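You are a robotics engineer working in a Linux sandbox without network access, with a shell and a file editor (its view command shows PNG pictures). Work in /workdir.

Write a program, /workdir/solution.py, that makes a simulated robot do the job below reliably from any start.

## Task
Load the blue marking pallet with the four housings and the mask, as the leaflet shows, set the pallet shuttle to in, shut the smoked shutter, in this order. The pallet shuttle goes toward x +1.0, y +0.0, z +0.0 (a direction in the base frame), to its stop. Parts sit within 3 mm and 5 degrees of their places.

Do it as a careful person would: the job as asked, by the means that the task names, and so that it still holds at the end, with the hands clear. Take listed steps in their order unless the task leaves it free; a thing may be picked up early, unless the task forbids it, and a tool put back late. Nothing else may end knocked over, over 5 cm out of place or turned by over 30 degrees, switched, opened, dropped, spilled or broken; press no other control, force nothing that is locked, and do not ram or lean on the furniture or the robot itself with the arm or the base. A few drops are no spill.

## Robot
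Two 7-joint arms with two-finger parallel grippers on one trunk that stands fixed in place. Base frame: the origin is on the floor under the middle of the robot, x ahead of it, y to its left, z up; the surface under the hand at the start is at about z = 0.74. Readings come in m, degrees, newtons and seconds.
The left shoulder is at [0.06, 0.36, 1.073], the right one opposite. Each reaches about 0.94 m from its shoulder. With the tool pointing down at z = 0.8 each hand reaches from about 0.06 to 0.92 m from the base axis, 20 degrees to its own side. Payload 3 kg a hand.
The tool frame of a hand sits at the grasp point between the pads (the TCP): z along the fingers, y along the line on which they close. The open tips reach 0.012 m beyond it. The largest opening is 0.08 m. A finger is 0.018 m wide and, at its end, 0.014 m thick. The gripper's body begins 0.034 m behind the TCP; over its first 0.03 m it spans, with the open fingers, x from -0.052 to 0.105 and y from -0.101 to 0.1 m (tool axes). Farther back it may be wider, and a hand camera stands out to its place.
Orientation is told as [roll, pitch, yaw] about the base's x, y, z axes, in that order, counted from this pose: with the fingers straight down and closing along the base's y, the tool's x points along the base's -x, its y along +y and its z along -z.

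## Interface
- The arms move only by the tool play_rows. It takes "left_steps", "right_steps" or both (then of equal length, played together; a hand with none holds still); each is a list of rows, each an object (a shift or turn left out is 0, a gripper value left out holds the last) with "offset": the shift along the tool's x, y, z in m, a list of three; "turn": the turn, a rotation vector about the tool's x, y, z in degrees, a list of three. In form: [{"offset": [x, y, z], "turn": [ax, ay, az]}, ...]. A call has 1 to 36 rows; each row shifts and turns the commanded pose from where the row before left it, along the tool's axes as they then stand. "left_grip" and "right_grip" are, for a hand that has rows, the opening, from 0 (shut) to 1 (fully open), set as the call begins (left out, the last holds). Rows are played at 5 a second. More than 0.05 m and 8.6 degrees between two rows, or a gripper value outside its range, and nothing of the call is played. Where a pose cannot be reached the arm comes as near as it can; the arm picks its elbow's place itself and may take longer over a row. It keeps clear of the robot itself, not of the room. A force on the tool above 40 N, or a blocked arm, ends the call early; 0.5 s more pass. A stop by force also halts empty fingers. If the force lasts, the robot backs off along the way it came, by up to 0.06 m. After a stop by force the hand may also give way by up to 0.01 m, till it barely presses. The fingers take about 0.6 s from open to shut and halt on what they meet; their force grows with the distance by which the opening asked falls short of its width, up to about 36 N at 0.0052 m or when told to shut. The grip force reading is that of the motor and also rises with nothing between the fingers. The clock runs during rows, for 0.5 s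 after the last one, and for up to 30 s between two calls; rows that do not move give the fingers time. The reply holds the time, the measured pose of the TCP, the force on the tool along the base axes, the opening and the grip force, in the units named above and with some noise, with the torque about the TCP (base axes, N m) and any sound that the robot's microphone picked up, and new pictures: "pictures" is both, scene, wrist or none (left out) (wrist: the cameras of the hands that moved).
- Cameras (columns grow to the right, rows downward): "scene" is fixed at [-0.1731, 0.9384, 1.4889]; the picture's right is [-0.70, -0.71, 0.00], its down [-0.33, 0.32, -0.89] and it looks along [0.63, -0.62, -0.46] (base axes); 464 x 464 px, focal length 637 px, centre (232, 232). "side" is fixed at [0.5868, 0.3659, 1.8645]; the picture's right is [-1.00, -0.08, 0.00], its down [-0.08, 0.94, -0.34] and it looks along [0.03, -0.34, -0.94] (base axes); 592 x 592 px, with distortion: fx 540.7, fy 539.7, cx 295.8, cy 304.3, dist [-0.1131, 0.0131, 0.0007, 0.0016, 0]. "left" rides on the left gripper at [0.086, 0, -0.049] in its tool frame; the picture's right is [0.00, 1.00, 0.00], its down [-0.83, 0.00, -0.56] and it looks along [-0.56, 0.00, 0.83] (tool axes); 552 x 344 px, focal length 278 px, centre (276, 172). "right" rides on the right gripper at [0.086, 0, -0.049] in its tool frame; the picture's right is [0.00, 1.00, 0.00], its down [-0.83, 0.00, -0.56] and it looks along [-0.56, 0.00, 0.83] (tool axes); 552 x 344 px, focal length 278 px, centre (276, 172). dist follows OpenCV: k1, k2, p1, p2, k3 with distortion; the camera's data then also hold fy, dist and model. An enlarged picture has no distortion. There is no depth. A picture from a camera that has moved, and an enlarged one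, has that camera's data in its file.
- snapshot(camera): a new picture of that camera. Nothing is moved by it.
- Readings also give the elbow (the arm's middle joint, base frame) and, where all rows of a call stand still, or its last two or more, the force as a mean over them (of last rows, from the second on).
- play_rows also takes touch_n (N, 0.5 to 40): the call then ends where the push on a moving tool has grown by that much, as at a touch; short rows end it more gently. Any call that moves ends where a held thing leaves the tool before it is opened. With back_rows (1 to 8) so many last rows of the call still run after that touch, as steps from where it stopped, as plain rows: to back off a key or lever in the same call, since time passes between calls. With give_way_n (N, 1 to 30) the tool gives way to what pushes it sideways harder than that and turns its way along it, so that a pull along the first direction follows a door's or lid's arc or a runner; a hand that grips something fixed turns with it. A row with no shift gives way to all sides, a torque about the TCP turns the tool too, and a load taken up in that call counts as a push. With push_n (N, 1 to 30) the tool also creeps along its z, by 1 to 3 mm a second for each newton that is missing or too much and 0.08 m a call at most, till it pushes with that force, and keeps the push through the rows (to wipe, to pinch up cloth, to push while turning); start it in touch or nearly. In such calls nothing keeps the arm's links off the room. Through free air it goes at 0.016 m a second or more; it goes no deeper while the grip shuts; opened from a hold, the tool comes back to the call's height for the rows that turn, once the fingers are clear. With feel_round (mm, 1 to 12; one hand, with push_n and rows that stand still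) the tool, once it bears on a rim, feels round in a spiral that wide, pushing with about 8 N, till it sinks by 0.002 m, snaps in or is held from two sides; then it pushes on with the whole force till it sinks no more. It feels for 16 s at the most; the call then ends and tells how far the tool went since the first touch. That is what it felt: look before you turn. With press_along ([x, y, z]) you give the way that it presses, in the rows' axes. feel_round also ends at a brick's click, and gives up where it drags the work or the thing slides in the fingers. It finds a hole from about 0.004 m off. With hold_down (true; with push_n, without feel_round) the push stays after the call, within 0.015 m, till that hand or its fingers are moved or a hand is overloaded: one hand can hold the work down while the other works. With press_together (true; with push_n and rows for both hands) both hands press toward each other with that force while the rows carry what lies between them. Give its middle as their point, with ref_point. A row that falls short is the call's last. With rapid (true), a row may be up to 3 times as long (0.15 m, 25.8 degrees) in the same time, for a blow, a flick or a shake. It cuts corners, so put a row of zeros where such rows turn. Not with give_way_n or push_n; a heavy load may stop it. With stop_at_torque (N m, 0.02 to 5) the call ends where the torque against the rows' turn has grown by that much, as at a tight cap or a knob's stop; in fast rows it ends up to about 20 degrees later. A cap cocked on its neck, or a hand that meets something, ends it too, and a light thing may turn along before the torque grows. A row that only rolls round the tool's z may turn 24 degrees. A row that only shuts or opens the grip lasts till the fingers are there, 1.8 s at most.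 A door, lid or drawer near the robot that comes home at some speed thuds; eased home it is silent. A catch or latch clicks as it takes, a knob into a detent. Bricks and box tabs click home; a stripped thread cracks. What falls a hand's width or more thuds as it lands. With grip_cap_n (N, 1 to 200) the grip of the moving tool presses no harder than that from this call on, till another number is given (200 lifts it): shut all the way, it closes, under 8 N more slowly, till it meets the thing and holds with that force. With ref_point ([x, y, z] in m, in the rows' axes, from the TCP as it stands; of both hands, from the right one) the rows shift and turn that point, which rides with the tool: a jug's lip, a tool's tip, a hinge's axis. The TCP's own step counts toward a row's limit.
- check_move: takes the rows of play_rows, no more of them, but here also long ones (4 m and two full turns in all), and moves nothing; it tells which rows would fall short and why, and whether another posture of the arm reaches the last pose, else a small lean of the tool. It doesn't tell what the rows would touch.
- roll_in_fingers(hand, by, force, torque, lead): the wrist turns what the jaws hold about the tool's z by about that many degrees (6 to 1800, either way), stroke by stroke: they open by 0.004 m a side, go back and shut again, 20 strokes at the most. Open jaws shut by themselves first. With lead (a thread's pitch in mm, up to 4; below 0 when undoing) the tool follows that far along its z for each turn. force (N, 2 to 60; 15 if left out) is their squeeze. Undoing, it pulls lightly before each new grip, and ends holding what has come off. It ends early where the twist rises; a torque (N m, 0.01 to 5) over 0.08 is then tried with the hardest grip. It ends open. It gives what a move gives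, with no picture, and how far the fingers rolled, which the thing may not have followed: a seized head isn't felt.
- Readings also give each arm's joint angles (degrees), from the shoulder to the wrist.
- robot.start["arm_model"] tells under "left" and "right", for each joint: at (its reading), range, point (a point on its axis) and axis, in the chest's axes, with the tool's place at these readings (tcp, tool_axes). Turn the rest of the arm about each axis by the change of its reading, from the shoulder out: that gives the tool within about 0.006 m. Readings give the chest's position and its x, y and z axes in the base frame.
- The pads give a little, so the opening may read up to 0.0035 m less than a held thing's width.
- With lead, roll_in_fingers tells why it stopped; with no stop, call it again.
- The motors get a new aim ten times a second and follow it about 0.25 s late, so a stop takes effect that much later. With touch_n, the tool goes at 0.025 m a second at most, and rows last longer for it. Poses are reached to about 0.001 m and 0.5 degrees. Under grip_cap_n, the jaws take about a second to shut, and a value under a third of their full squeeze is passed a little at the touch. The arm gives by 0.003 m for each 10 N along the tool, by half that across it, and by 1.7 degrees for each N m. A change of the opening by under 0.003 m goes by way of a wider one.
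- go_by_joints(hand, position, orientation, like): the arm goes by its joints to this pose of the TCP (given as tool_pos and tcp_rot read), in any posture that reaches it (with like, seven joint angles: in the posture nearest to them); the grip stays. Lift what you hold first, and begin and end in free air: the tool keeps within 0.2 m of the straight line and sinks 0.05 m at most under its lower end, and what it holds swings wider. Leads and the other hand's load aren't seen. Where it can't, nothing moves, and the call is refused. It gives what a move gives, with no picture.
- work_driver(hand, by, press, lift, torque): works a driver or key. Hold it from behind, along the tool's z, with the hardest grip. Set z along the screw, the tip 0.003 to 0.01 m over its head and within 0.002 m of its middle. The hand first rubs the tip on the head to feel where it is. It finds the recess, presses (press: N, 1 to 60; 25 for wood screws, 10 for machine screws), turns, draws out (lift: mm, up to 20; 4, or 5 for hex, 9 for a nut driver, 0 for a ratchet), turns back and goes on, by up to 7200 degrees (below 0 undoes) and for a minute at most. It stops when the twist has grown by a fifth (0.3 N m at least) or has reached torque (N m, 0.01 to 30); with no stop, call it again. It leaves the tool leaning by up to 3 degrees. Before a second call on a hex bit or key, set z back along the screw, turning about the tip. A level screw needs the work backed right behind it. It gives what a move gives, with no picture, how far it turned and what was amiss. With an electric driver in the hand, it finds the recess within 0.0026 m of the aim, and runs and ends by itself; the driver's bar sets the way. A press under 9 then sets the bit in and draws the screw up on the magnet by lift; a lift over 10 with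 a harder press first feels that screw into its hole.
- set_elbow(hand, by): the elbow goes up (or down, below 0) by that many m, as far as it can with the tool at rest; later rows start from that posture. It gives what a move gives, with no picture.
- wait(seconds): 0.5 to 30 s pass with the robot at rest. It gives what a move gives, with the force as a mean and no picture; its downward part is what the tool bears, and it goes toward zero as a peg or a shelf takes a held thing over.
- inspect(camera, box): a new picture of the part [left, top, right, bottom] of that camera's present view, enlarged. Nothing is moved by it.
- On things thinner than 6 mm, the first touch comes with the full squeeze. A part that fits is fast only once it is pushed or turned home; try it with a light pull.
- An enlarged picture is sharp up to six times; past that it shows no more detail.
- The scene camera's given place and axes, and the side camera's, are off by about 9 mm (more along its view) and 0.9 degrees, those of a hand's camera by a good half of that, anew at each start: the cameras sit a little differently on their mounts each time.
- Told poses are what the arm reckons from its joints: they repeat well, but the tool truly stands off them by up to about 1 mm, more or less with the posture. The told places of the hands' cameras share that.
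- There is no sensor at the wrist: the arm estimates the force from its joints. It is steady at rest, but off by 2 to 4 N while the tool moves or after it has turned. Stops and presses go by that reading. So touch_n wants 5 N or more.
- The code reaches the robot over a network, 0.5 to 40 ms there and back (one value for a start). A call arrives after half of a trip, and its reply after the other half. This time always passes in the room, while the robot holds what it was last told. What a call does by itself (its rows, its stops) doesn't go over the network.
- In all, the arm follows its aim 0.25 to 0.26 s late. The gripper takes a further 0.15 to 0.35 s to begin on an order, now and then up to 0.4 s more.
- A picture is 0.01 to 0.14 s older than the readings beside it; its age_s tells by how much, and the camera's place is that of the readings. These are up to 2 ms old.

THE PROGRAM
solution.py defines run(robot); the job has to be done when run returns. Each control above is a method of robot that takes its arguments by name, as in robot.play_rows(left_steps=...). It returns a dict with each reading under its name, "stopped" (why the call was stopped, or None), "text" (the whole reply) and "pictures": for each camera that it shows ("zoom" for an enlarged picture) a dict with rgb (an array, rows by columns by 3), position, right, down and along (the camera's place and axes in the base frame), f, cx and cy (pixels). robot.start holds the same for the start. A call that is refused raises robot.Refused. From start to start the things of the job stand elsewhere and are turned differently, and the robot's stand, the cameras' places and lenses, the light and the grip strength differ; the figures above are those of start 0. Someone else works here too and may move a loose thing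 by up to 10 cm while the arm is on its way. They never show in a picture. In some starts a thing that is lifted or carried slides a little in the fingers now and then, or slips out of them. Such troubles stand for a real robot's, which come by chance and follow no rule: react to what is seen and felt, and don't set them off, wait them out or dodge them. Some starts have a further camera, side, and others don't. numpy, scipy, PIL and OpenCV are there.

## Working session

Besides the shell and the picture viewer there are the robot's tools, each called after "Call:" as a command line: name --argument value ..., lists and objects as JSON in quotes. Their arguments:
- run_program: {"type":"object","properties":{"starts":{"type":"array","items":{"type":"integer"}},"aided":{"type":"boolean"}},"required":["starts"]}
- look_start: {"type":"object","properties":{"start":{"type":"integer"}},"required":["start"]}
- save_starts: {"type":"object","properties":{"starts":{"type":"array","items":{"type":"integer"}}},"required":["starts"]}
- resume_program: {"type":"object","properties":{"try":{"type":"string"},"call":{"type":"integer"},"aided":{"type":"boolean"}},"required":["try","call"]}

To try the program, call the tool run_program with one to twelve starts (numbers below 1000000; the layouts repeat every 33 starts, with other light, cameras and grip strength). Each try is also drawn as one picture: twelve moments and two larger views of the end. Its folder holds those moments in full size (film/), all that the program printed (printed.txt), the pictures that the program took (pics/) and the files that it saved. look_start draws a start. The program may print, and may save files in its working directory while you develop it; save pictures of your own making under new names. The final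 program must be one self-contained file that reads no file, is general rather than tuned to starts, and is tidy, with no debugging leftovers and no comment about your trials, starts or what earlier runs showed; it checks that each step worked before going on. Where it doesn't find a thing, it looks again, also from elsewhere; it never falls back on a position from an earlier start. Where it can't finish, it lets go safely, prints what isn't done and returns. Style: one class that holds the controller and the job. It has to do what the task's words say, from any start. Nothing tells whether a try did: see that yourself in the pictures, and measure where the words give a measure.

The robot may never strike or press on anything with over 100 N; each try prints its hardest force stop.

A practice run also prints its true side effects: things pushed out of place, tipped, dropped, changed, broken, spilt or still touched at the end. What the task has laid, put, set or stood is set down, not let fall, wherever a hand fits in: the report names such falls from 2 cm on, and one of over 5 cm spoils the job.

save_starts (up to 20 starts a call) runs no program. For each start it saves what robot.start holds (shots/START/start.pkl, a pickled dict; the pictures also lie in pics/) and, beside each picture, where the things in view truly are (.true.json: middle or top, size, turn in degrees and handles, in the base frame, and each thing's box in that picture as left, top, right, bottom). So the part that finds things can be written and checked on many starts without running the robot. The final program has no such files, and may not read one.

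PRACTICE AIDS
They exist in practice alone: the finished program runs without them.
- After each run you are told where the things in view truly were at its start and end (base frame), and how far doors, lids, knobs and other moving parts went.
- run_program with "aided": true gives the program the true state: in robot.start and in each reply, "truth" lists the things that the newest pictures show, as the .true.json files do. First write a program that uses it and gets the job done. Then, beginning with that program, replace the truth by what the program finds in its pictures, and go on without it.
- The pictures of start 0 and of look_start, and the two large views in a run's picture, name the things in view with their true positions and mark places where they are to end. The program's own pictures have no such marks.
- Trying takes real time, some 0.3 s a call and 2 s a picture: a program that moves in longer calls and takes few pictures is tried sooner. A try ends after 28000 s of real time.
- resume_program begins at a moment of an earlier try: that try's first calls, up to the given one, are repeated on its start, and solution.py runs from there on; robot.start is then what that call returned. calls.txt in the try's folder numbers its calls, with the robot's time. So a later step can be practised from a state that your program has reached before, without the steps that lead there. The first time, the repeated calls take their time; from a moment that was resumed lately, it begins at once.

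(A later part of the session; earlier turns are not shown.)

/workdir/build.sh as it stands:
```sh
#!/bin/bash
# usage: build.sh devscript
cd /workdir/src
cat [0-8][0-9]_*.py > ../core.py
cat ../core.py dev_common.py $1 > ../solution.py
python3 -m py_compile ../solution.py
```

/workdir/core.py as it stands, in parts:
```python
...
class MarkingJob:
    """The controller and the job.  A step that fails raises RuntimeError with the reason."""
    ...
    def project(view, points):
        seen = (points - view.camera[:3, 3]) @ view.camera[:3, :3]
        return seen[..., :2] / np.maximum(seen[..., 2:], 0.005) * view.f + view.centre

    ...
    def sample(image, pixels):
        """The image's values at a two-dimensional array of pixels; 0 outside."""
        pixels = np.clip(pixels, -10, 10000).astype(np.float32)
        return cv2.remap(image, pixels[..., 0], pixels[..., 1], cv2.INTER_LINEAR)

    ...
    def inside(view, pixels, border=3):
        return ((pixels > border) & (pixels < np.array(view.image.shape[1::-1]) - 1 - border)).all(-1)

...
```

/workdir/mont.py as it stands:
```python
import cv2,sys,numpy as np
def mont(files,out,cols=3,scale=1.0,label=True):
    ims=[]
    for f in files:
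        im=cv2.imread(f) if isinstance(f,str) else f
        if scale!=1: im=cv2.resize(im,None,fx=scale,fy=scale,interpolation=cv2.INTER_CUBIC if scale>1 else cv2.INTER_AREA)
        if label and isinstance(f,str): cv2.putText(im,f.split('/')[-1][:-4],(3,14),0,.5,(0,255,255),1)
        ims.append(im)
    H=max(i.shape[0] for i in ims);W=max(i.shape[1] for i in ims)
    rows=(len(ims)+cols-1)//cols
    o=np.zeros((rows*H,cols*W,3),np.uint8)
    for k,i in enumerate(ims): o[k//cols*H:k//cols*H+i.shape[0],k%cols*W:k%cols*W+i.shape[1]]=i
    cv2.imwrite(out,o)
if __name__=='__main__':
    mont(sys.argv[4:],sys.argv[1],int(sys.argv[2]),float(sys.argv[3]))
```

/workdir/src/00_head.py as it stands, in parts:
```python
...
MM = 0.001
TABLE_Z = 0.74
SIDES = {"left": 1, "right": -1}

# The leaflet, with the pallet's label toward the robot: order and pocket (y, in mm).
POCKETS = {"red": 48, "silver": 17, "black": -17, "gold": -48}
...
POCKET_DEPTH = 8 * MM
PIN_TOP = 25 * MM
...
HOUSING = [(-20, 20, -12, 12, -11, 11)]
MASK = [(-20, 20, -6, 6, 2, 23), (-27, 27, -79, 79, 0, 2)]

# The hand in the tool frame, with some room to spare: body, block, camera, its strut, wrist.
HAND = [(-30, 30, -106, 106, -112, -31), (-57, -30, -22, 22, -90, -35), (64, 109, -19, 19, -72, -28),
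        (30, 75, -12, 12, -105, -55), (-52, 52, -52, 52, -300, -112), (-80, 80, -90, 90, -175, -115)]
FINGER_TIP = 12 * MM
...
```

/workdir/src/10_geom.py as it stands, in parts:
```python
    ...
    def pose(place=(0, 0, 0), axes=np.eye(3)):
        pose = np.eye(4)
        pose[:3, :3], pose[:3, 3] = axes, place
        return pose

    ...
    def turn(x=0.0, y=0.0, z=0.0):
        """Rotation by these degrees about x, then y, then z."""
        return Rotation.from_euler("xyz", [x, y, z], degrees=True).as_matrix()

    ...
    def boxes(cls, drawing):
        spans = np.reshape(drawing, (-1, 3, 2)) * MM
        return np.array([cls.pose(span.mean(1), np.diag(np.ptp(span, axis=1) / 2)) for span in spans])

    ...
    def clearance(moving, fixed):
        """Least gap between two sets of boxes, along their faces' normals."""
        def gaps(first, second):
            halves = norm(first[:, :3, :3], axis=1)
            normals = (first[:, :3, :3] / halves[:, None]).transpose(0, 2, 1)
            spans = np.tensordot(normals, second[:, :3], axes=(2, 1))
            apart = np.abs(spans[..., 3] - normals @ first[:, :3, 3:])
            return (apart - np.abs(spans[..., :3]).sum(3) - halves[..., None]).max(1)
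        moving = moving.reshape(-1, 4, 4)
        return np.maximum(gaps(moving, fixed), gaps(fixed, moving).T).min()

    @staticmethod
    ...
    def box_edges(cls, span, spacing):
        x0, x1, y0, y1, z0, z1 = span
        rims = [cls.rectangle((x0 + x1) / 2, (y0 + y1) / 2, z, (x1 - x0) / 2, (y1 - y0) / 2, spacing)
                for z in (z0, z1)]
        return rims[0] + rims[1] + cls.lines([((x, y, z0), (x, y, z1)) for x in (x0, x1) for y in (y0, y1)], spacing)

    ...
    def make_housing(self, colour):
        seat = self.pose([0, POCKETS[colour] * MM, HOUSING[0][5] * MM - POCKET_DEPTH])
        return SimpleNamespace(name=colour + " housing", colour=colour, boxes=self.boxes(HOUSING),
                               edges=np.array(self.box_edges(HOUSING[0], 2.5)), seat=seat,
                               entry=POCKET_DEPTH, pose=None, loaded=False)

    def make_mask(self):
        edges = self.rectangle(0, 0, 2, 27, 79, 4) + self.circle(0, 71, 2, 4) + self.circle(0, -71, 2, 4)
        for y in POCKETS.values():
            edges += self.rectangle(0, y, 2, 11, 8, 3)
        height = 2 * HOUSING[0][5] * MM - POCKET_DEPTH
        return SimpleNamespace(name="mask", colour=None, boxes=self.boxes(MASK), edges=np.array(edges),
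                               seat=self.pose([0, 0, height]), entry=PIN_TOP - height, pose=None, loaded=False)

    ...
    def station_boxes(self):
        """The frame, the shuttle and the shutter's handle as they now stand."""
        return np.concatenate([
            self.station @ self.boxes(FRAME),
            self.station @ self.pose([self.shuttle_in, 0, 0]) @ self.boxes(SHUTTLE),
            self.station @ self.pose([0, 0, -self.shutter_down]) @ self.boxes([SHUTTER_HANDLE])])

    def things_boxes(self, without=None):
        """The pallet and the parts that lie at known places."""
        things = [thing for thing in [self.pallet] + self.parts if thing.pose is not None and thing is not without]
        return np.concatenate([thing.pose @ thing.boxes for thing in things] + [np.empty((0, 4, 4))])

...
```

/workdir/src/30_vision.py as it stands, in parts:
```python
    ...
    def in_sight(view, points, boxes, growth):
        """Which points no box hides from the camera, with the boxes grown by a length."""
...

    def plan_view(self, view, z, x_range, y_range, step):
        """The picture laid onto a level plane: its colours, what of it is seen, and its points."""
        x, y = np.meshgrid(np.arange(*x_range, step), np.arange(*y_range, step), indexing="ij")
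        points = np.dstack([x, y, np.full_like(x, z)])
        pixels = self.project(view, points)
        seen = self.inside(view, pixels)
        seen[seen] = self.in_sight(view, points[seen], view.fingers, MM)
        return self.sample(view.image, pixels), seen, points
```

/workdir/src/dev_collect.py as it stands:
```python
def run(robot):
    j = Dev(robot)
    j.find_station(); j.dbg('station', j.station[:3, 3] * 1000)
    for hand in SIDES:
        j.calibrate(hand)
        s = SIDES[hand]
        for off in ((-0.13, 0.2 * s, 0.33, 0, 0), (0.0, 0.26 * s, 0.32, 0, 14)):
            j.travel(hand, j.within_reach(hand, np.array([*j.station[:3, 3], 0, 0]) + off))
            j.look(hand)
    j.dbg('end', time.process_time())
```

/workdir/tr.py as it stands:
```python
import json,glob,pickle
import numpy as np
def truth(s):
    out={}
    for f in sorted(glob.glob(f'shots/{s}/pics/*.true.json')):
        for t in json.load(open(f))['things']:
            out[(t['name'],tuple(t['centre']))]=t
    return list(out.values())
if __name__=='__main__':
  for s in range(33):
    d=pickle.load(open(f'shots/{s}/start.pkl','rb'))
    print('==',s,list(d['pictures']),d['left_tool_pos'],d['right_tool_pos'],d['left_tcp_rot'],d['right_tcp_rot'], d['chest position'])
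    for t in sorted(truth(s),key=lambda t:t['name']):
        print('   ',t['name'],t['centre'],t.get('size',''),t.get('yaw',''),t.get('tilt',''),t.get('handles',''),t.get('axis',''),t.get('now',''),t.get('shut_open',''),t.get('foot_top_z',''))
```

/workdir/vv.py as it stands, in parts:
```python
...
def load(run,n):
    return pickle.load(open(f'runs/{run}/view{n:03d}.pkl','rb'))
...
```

View /workdir/v/a.png

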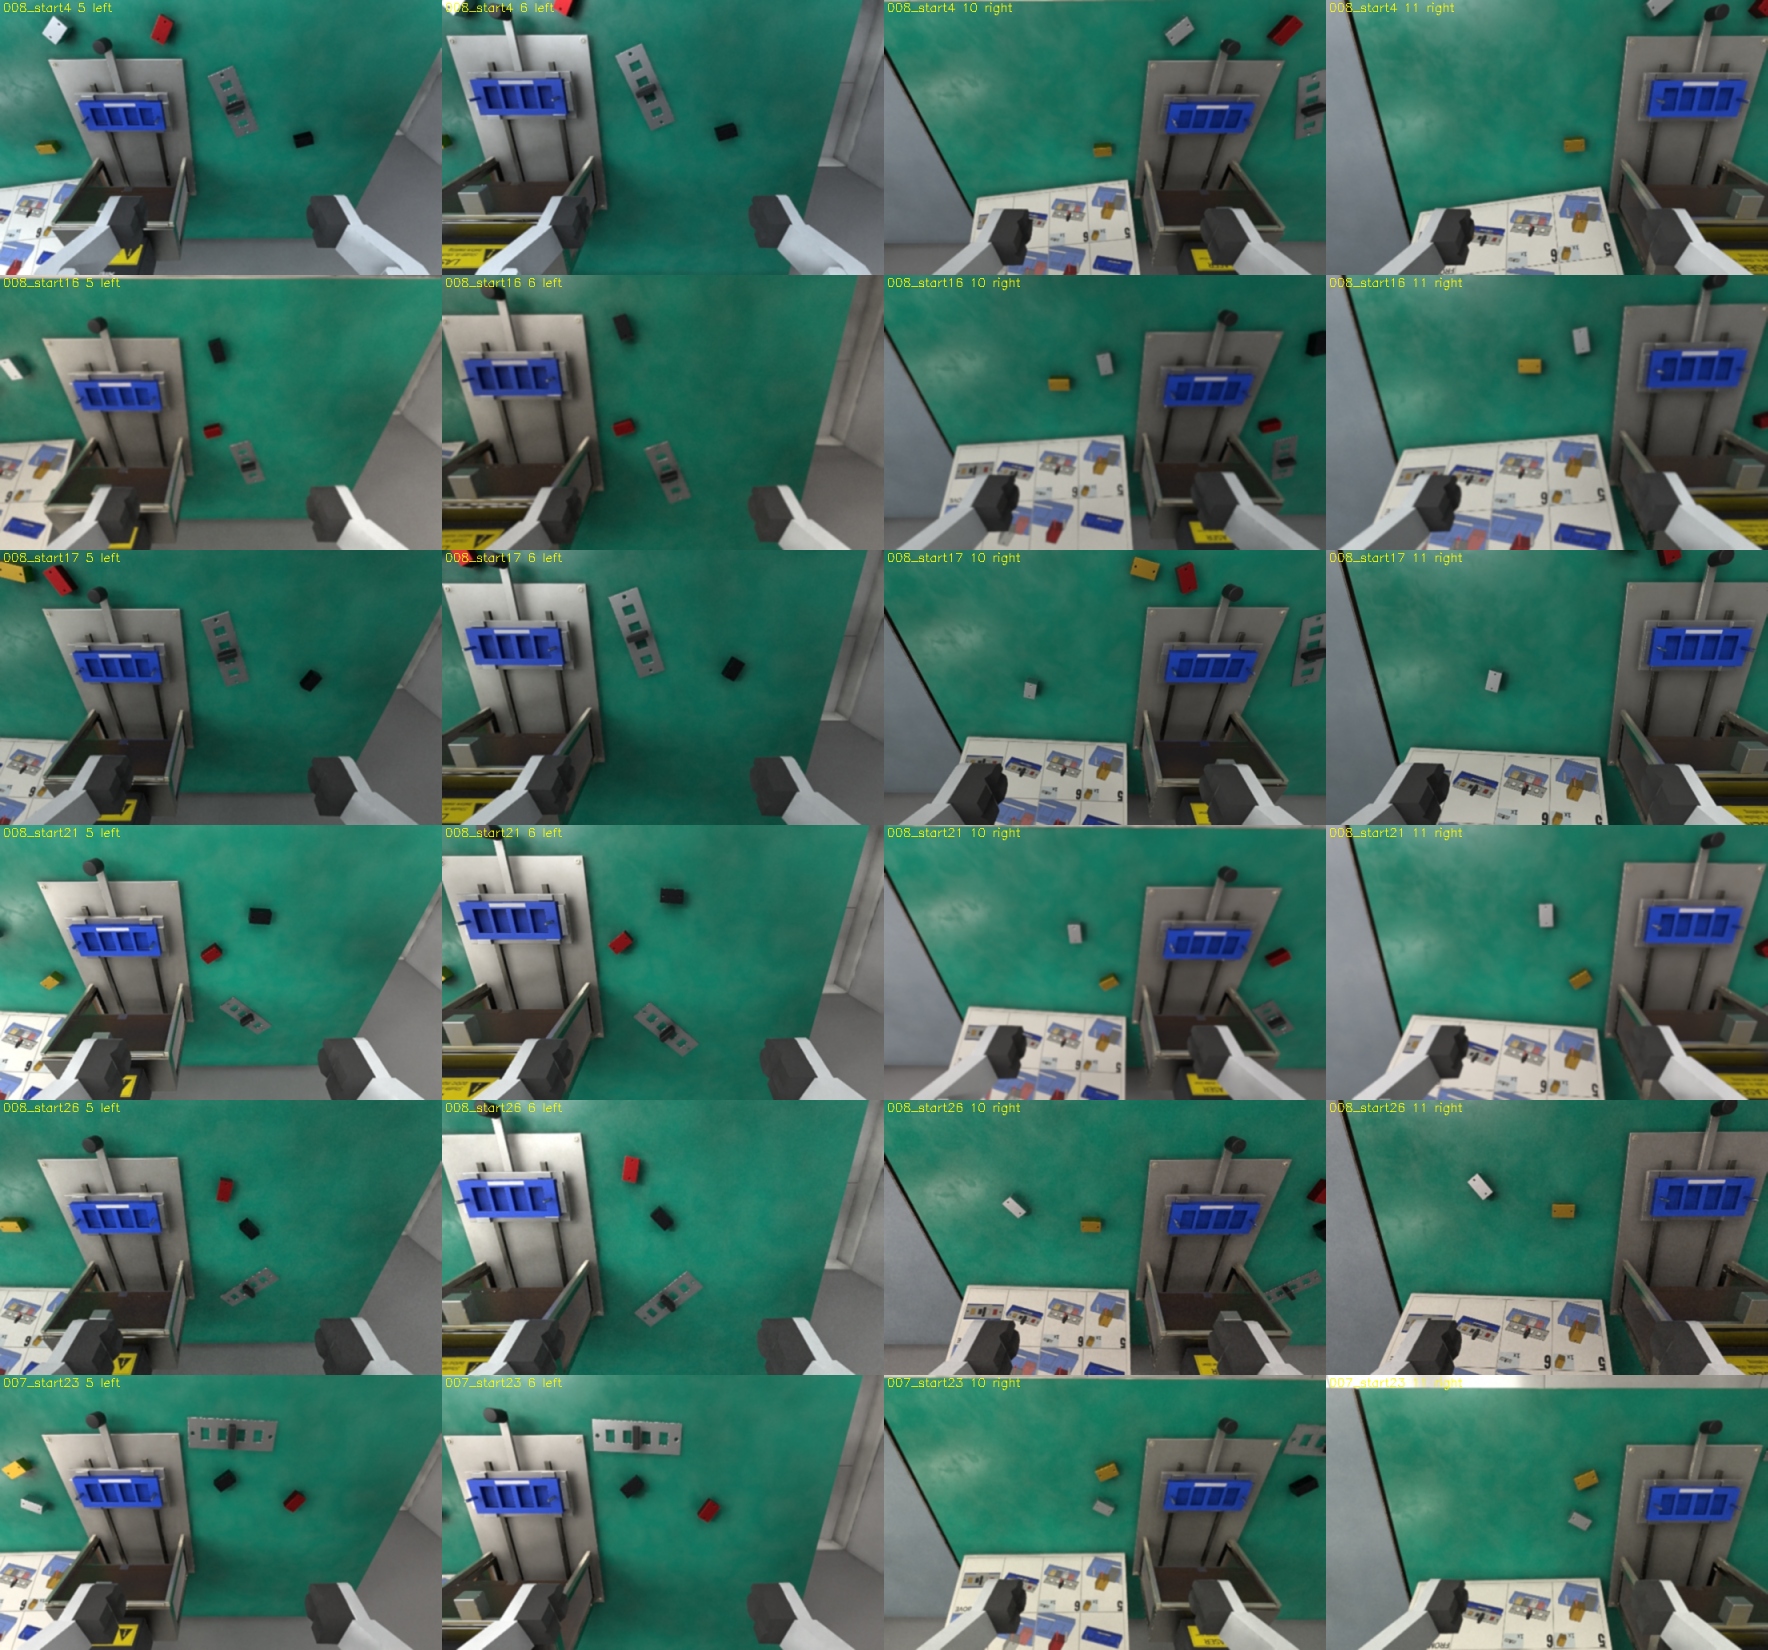

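```bash
cd /workdir && cat > off.py <<'EOF'
import pickle,glob,sys,cv2,numpy as np,importlib
from types import SimpleNamespace
from tr import truth
import core
from core import *
np.set_printoptions(suppress=True, precision=2, linewidth=220)
class Fake:
    def __init__(s,n): s.start=pickle.load(open(f'shots/{n%33}/start.pkl','rb'))
def job(n):
    j=MarkingJob(Fake(n)); j.dbg=lambda *a:None
    return j
def view(run,n):
    d=pickle.load(open(f'runs/{run}/view{n:03d}.pkl','rb')); d['image']=d['image'].astype(np.float32)
    return SimpleNamespace(**d)
def true_poses(n):
    out={}
    for t in truth(n%33):
        out[t['name']]=t
    return out
EOF
python3 - <<'EOF'
from off import *
for k,t in true_poses(3).items(): print(k,t)
EOF
```

```text
sensor housing {'name': 'sensor housing', 'centre': [0.433, -0.23, 0.751], 'size': [0.024, 0.04, 0.022], 'yaw': 106.0, 'tilt': 0, 'foot_top_z': [0.74, 0.762], 'box': [393, 272, 416, 295]}
marking mask {'name': 'marking mask', 'centre': [0.496, 0.353, 0.751], 'size': [0.158, 0.054, 0.023], 'yaw': 130.0, 'tilt': 0, 'foot_top_z': [0.74, 0.763], 'box': [105, 313, 169, 388]}
pallet shuttle {'name': 'pallet shuttle', 'centre': [0.423, -0.01, 0.763], 'handles': [[0.3, -0.01, 0.782]], 'moves': 'slides', 'axis': [1.0, 0.0, 0.0], 'now': 0.0, 'shut_open': [0.0, 0.195], 'box': [261, 282, 358, 379]}
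smoked shutter {'name': 'smoked shutter', 'centre': [0.568, -0.01, 0.894], 'handles': [[0.546, -0.01, 0.922]], 'moves': 'slides', 'axis': [0.0, 0.0, 1.0], 'now': 0.0846, 'shut_open': [0.0, 0.085], 'box': [233, 202, 334, 259]}
leaflet {'name': 'leaflet', 'centre': [0.715, -0.375, 0.873], 'size': [0.42, 0.193, 0.265], 'yaw': -94.0, 'tilt': 0, 'foot_top_z': [0.74, 1.005], 'box': [313, 45, 519, 221]}
marking pallet {'name': 'marking pallet', 'centre': [0.435, -0.01, 0.785], 'size': [0.16, 0.064, 0.039], 'yaw': -90.0, 'tilt': 0, 'foot_top_z': [0.766, 0.805], 'box': [268, 285, 351, 340]}
```

```bash
cd /workdir && cat > t1.py <<'EOF'
from off import *
runs=['008_start%d'%s for s in (3,4,10,16,17,20,21,26)]+['007_start23']
for r in runs:
    s=int(r.split('start')[1]); j=job(s)
    ns=(6,7,11,12) if s==10 else (5,6,10,11)
    for n in ns[::2]:
        v=view(r,n); out=[]
        g=v.image.reshape(-1,3); m=(g[:,1]-g[:,0])/(g[:,1]+g[:,0]+10)>0.3
        tab=np.median(g[m],0)
        for t in truth(s):
            if t['name']=='sensor housing' or t['name']=='marking mask':
                c=np.array(t['centre']); c[2]=0.762
                if 'mask' in t['name']:
                    a=np.radians(t['yaw']); c[:2]+=0.02*np.array([-np.sin(a),np.cos(a)])+0.03*np.array([np.cos(a),np.sin(a)]); c[2]=0.742
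                p=j.project(v,c[None])
                if j.inside(v,p)[0]: out.append(t['name'][-4:]+str(j.sample(v.image,p[None])[0,0].astype(int)))
        print(s,n,tab.astype(int),*out)
EOF
python3 t1.py
```

```text
3 5 [ 37 127 103] sing[150  25  27] sing[227 227 218] sing[17 19 19] sing[254 232  85] mask[106 108 104]
3 10 [ 28 105  87] sing[96 15 17] sing[109 112 112] sing[24 32 25] sing[117  91  27]
4 5 [ 29 109  94] sing[154  27  33] sing[215 225 234] sing[12 14 16] sing[151 124  44] mask[84 88 91]
4 10 [ 30 111  91] sing[96 12 15] sing[118 120 119] sing[115  88  26] mask[79 79 79]
10 6 [23 89 75] sing[78  9 11] sing[155 160 162] sing[13 12 15] sing[181 146  51] mask[66 67 69]
10 11 [ 29 108  89] sing[83 12 14] sing[102 102 102] sing[11 11 13] sing[110  84  24]
16 5 [ 34 116  93] sing[96 13 14] sing[226 223 212] sing[23 23 23] mask[87 86 83]
16 10 [26 93 77] sing[65  8  9] sing[112 114 113] sing[120  92  26] mask[34 38 37]
17 5 [24 93 77] sing[160  33  36] sing[ 9 10 11] sing[191 155  54] mask[75 76 76]
17 10 [ 28 103  84] sing[97 13 16] sing[122 124 122] sing[128  99  29] mask[75 76 75]
20 5 [ 31 113  93] sing[163  30  33] sing[20 22 24] sing[212 170  59] mask[78 80 79]
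20 10 [ 37 130 106] sing[113  18  20] sing[159 157 154] sing[20 21 22] sing[137 105  32] mask[73 73 72]
21 5 [ 36 128 105] sing[114  18  20] sing[22 23 24] sing[186 148  49] mask[100 101 101]
21 10 [ 33 115  94] sing[84 11 13] sing[140 137 135] sing[122  90  25] mask[71 70 69]
26 5 [ 31 111  91] sing[109  15  18] sing[16 17 17] sing[219 178  66] mask[77 87 83]
26 10 [ 32 111  89] sing[179 171 167] sing[126  94  26] mask[77 77 74]
23 5 [ 32 113  92] sing[91 12 14] sing[205 203 198] sing[20 19 21] sing[254 203  73] mask[100 100  98]
23 10 [ 33 120  94] sing[124 123 117] sing[15 16 16] sing[127  96  26]
```

```bash
cd /workdir && python3 - <<'EOF'
import re
p='src/10_geom.py'; s=open(p).read()
s=s.replace('''        """Least gap between two sets of boxes, along their faces' normals."""''','''        """For each box that moves, its least gap to the fixed ones, along the faces' normals."""''')
s=s.replace('''        moving = moving.reshape(-1, 4, 4)
        return np.maximum(gaps(moving, fixed), gaps(fixed, moving).T).min()
''','''        moving = moving.reshape(-1, 4, 4)
        return np.maximum(gaps(moving, fixed), gaps(fixed, moving).T).min()
''')
s=s.replace('''For each box that moves, its least gap to the fixed ones, along the faces' normals.''','''Least gap between two sets of boxes, along their faces' normals.''')
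s=s.replace('''        return SimpleNamespace(name=colour + " housing", colour=colour, boxes=self.boxes(HOUSING),
                               edges=np.array(self.box_edges(HOUSING[0], 2.5)), seat=seat,
                               entry=POCKET_DEPTH, pose=None, loaded=False)''','''        return SimpleNamespace(name=colour + " housing", colour=colour, boxes=self.boxes(HOUSING),
                               edges=np.array(self.box_edges(HOUSING[0], 2.5)), pattern=HOUSING_PATTERN,
                               foot=HOUSING[0][4] * MM, face=HOUSING[0][5] * MM, bite=11 * MM,
                               seat=seat, entry=POCKET_DEPTH, pose=None, loaded=False)''')
s=s.replace('''        return SimpleNamespace(name="mask", colour=None, boxes=self.boxes(MASK), edges=np.array(edges),
                               seat=self.pose([0, 0, height]), entry=PIN_TOP - height, pose=None, loaded=False)''','''        return SimpleNamespace(name="mask", colour="grey", boxes=self.boxes(MASK),
                               edges=np.array(edges), pattern=MASK_PATTERN,
                               foot=0.0, face=MASK[1][5] * MM, bite=16 * MM,
                               seat=self.pose([0, 0, height]), entry=PIN_TOP - height, pose=None, loaded=False)''')
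open(p,'w').write(s)
p='src/00_head.py'; s=open(p).read()
s=s.replace('''# The hand in the tool frame''','''# Seen from above: rectangles (x0, x1, y0, y1) painted in turn, where a thing's colour is (1) or is not (-1).
HOUSING_PATTERN = [(-31, 31, -23, 23, -1), (-24, 24, -16, 16, 0), (-18, 18, -10, 10, 1)]
MASK_PATTERN = [(-38, 38, -90, 90, -1), (-30, 30, -82, 82, 0), (-25, 25, -77, 77, 1), (-13, 13, -77, 77, 0)]
LEAFLET_PATTERN = [(-12, -2, -210, 210, -1), (2, 10, -260, 260, -1), (2, 10, -215, 215, 0), (2, 10, -205, 205, 1)]

# The leaflet's stand, from the middle of its front edge: slope in degrees, and the box that leans so.
LEAFLET_SLOPE = 62
LEAFLET = [(-4, 305, -216, 216, -150, 4)]

# The hand in the tool frame''')
s=s.replace("HAND = [(-30, 30, -106, 106, -112, -31)","HAND = [(-30, 30, -106, 106, -104, -31)").replace("(-52, 52, -52, 52, -300, -112)","(-52, 52, -52, 52, -300, -104)")
open(p,'w').write(s)
EOF
cat > src/50_parts.py <<'EOF'

    # ------------------------------------------------------------------ finding the parts

    @staticmethod
    def likeness(colours, seen, colour):
        """1 where a plan view has the colour, -1 where it has another, 0 where nothing is seen."""
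        red, green, blue = np.moveaxis(colours, 2, 0) + 4
        mat = green[seen & (green > 1.8 * red)]
        brightness = green / (np.median(mat) if mat.size else 110)
        plain = (green < 1.3 * red) & (red < 1.35 * blue) & (blue < 1.35 * red)
        like = {"red": red > 2 * green,
                "gold": (red > 0.95 * green) & (green > 1.5 * blue),
                "silver": plain & (brightness > 0.7),
                "black": plain & (brightness < 0.6),
                "grey": plain & (brightness > 0.3),
                "white": plain & (brightness > 1.0)}[colour]
        return (seen * np.where(like, 1, -1)).astype(np.float32)

    def matches(self, view, z, colour, pattern, yaws, x_range, y_range, hiding):
        """Level poses at which the pattern shows in a picture, with their scores, best first."""
        step = 2 * MM
        colours, seen, points = self.plan_view(view, z, x_range, y_range, step, hiding)
        likeness = self.likeness(colours, seen, colour)
        radius = int(max(np.hypot(*np.abs(patch[:4]).reshape(2, 2).max(1)) for patch in pattern) * MM / step)
        grid = np.mgrid[-radius:radius + 1, -radius:radius + 1] * step / MM
        scores = []
        for yaw in yaws:
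            x, y = np.tensordot(self.turn(z=-yaw)[:2, :2], grid, 1)
            kernel = np.zeros_like(x)
            for x0, x1, y0, y1, value in pattern:
                kernel[(x0 <= x) & (x <= x1) & (y0 <= y) & (y <= y1)] = value
            own, rest = (cv2.filter2D(likeness, -1, (kernel == value) / (kernel == value).sum(),
                                      borderType=cv2.BORDER_CONSTANT) for value in (1, -1))
            scores.append(np.minimum(own, (own - rest) / 2 + 0.2) - 0.2 * np.maximum(rest + 1, 0) / 2)
        score, turned = np.max(scores, axis=0), np.argmax(scores, axis=0)
        peaks = np.argwhere((score >= cv2.dilate(score, np.ones((15, 15)))) & (score > 0.3))
        found = [(score[i, j], self.pose(points[i, j], self.turn(z=yaws[turned[i, j]]))) for i, j in peaks]
        return sorted(found, key=lambda match: -match[0])
EOF
python3 - <<'EOF'
p='/workdir/src/30_vision.py'; s=open(p).read()
s=s.replace('''    def plan_view(self, view, z, x_range, y_range, step):''','''    def plan_view(self, view, z, x_range, y_range, step, hiding=NO_BOXES):''')
s=s.replace('''self.in_sight(view, points[seen], view.fingers, MM)''','''self.in_sight(view, points[seen], np.concatenate([view.fingers, hiding]), MM)''')
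open(p,'w').write(s)
p='/workdir/src/00_head.py'; s=open(p).read()
s=s.replace('''SIDES = {"left": 1, "right": -1}
''','''SIDES = {"left": 1, "right": -1}
NO_BOXES = np.empty((0, 4, 4))
''')
open(p,'w').write(s)
for f in ('10_geom','40_station'):
    p='/workdir/src/%s.py'%f; s=open(p).read()
    s=s.replace('np.empty((0, 4, 4))','NO_BOXES'); open(p,'w').write(s)
EOF
./build.sh dev_collect.py
cat > t2.py <<'EOF'
from off import *
import time
runs=['008_start%d'%s for s in (3,4,10,16,17,20,21,26)]+['007_start23']
for r in runs:
    s=int(r.split('start')[1]); j=job(s); T=truth(s)
    ns=(6,7,11,12) if s==10 else (5,6,10,11)
    for n in ns:
        v=view(r,n); j.station=v.station; j.pallet.pose=v.poses['pallet']; out=[]; t0=time.time()
        x,y=j.station[:2,3]; hid=np.concatenate([j.station_boxes(),j.things_boxes()])
        m=j.matches(v,TABLE_Z,'white',LEAFLET_PATTERN,np.arange(-16,17,2),(x-0.05,x+0.32),(y-0.75,y+0.75),hid)
        if m:
            sc,p=m[0]; L=[t for t in T if t['name']=='leaflet'][0]; a=np.radians(L['yaw']+90); f=np.array(L['centre'][:2])-0.0965*np.array([np.cos(a),np.sin(a)])
            out.append('leaf %.2f %s %.0f|'%(sc,((p[:2,3]-f)*1000).round(),np.degrees(np.arctan2(p[1,0],p[0,0])-a)))
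            if sc>0.5: hid=np.concatenate([hid,p@j.pose(axes=j.turn(y=-LEAFLET_SLOPE))@j.boxes(LEAFLET)])
        for part in j.parts:
            m=j.matches(v,TABLE_Z+part.face-part.foot,part.colour,part.pattern,np.arange(0,180,7.5),(x-0.35,x+0.36),(y-0.6,y+0.6),hid)
            o=part.colour[:3]
            for sc,p in m[:3]:
                d=min(np.linalg.norm(np.array(t['centre'][:2])-p[:2,3]) for t in T if ('mask' in t['name'] if part.name=='mask' else 'housing' in t['name']))
                o+=' %.2f/%.0f'%(sc,d*1000)
            out.append(o+'|')
        print(s,n,*out,'%.1fs'%(time.time()-t0))
EOF
python3 t2.py
```

```text
3 5 leaf 0.38 [ 6. -8.] 2| red 0.99/1 0.99/3 0.99/2| sil 1.00/3 1.00/5 1.00/3| bla 0.64/132 0.45/3 0.45/4| gol 0.98/6 0.54/247| gre 0.98/3 0.58/690 0.45/681| 5.8s
3 6 red 0.98/3| sil 0.90/210 0.89/279 0.84/137| bla 0.76/148 0.74/3 0.66/115| gol| gre 0.99/1| 5.1s
3 10 leaf 0.99 [3. 5.] 0| red 0.96/9| sil 1.00/5 1.00/7 1.00/2| bla 0.87/150 0.87/230 0.81/144| gol 1.00/4 1.00/5 1.00/3| gre| 5.7s
3 11 leaf 0.99 [3. 5.] 0| red| sil 1.00/7 1.00/4 1.00/5| bla 0.92/148 0.81/140 0.72/221| gol 1.00/3 1.00/4 1.00/1| gre| 5.1s
4 5 leaf 0.51 [-11.  93.] 3| red 1.00/3 1.00/2| sil 1.00/1 1.00/2 1.00/3| bla 0.93/182 0.61/279 0.56/297| gol 1.00/2 1.00/4 1.00/1| gre 0.98/1| 7.1s
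4 6 red 0.42/8| sil 0.93/134 0.91/134 0.84/156| bla 0.70/278 0.65/303 0.64/292| gol| gre 1.00/1| 5.9s
4 10 leaf 0.99 [  5. -13.] 1| red 0.99/5| sil 1.00/3 1.00/1 1.00/1| bla 0.96/181 0.88/155 0.88/157| gol 1.00/2 1.00/2| gre 0.71/2| 6.5s
4 11 leaf 0.70 [3. 5.] 1| red| sil 0.85/113 0.80/185 0.80/183| bla 0.88/154 0.81/153 0.69/227| gol 1.00/2 1.00/1| gre| 8.3sTraceback (most recent call last):
  File "/workdir/t2.py", line 12, in <module>
    sc,p=m[0]; L=[t for t in T if t['name']=='leaflet'][0]; a=np.radians(L['yaw']+90); f=np.array(L['centre'][:2])-0.0965*np.array([np.cos(a),np.sin(a)])
                 ~~~~~~~~~~~~~~~~~~~~~~~~~~~~~~~~~~~~~~^^^
IndexError: list index out of range
```

```bash
cd /workdir && cat > t3.py <<'EOF'
from off import *
from mont import mont
import time
ims=[]
for r,n in (('008_start3',6),('008_start4',5),('008_start4',11)):
    s=int(r.split('start')[1]); j=job(s)
    v=view(r,n); j.station=v.station; j.pallet.pose=v.poses['pallet']
    x,y=j.station[:2,3]; hid=np.concatenate([j.station_boxes(),j.things_boxes()])
    t0=time.time()
    c,seen,pts=j.plan_view(v,0.762,(x-0.35,x+0.36),(y-0.6,y+0.6),0.002,hid); print(time.time()-t0)
    im=(c*(0.4+0.6*seen[...,None]))[...,::-1].astype(np.uint8).copy(); ims.append(im)
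    for col in ('silver','black'):
        l=j.likeness(c,seen,col); ims.append(cv2.cvtColor((l*127+128).astype(np.uint8),cv2.COLOR_GRAY2BGR))
mont(ims,'v/a.png',3)
EOF
python3 t3.py
```

```text
0.4459524154663086
0.5148637294769287
0.2890129089355469
```

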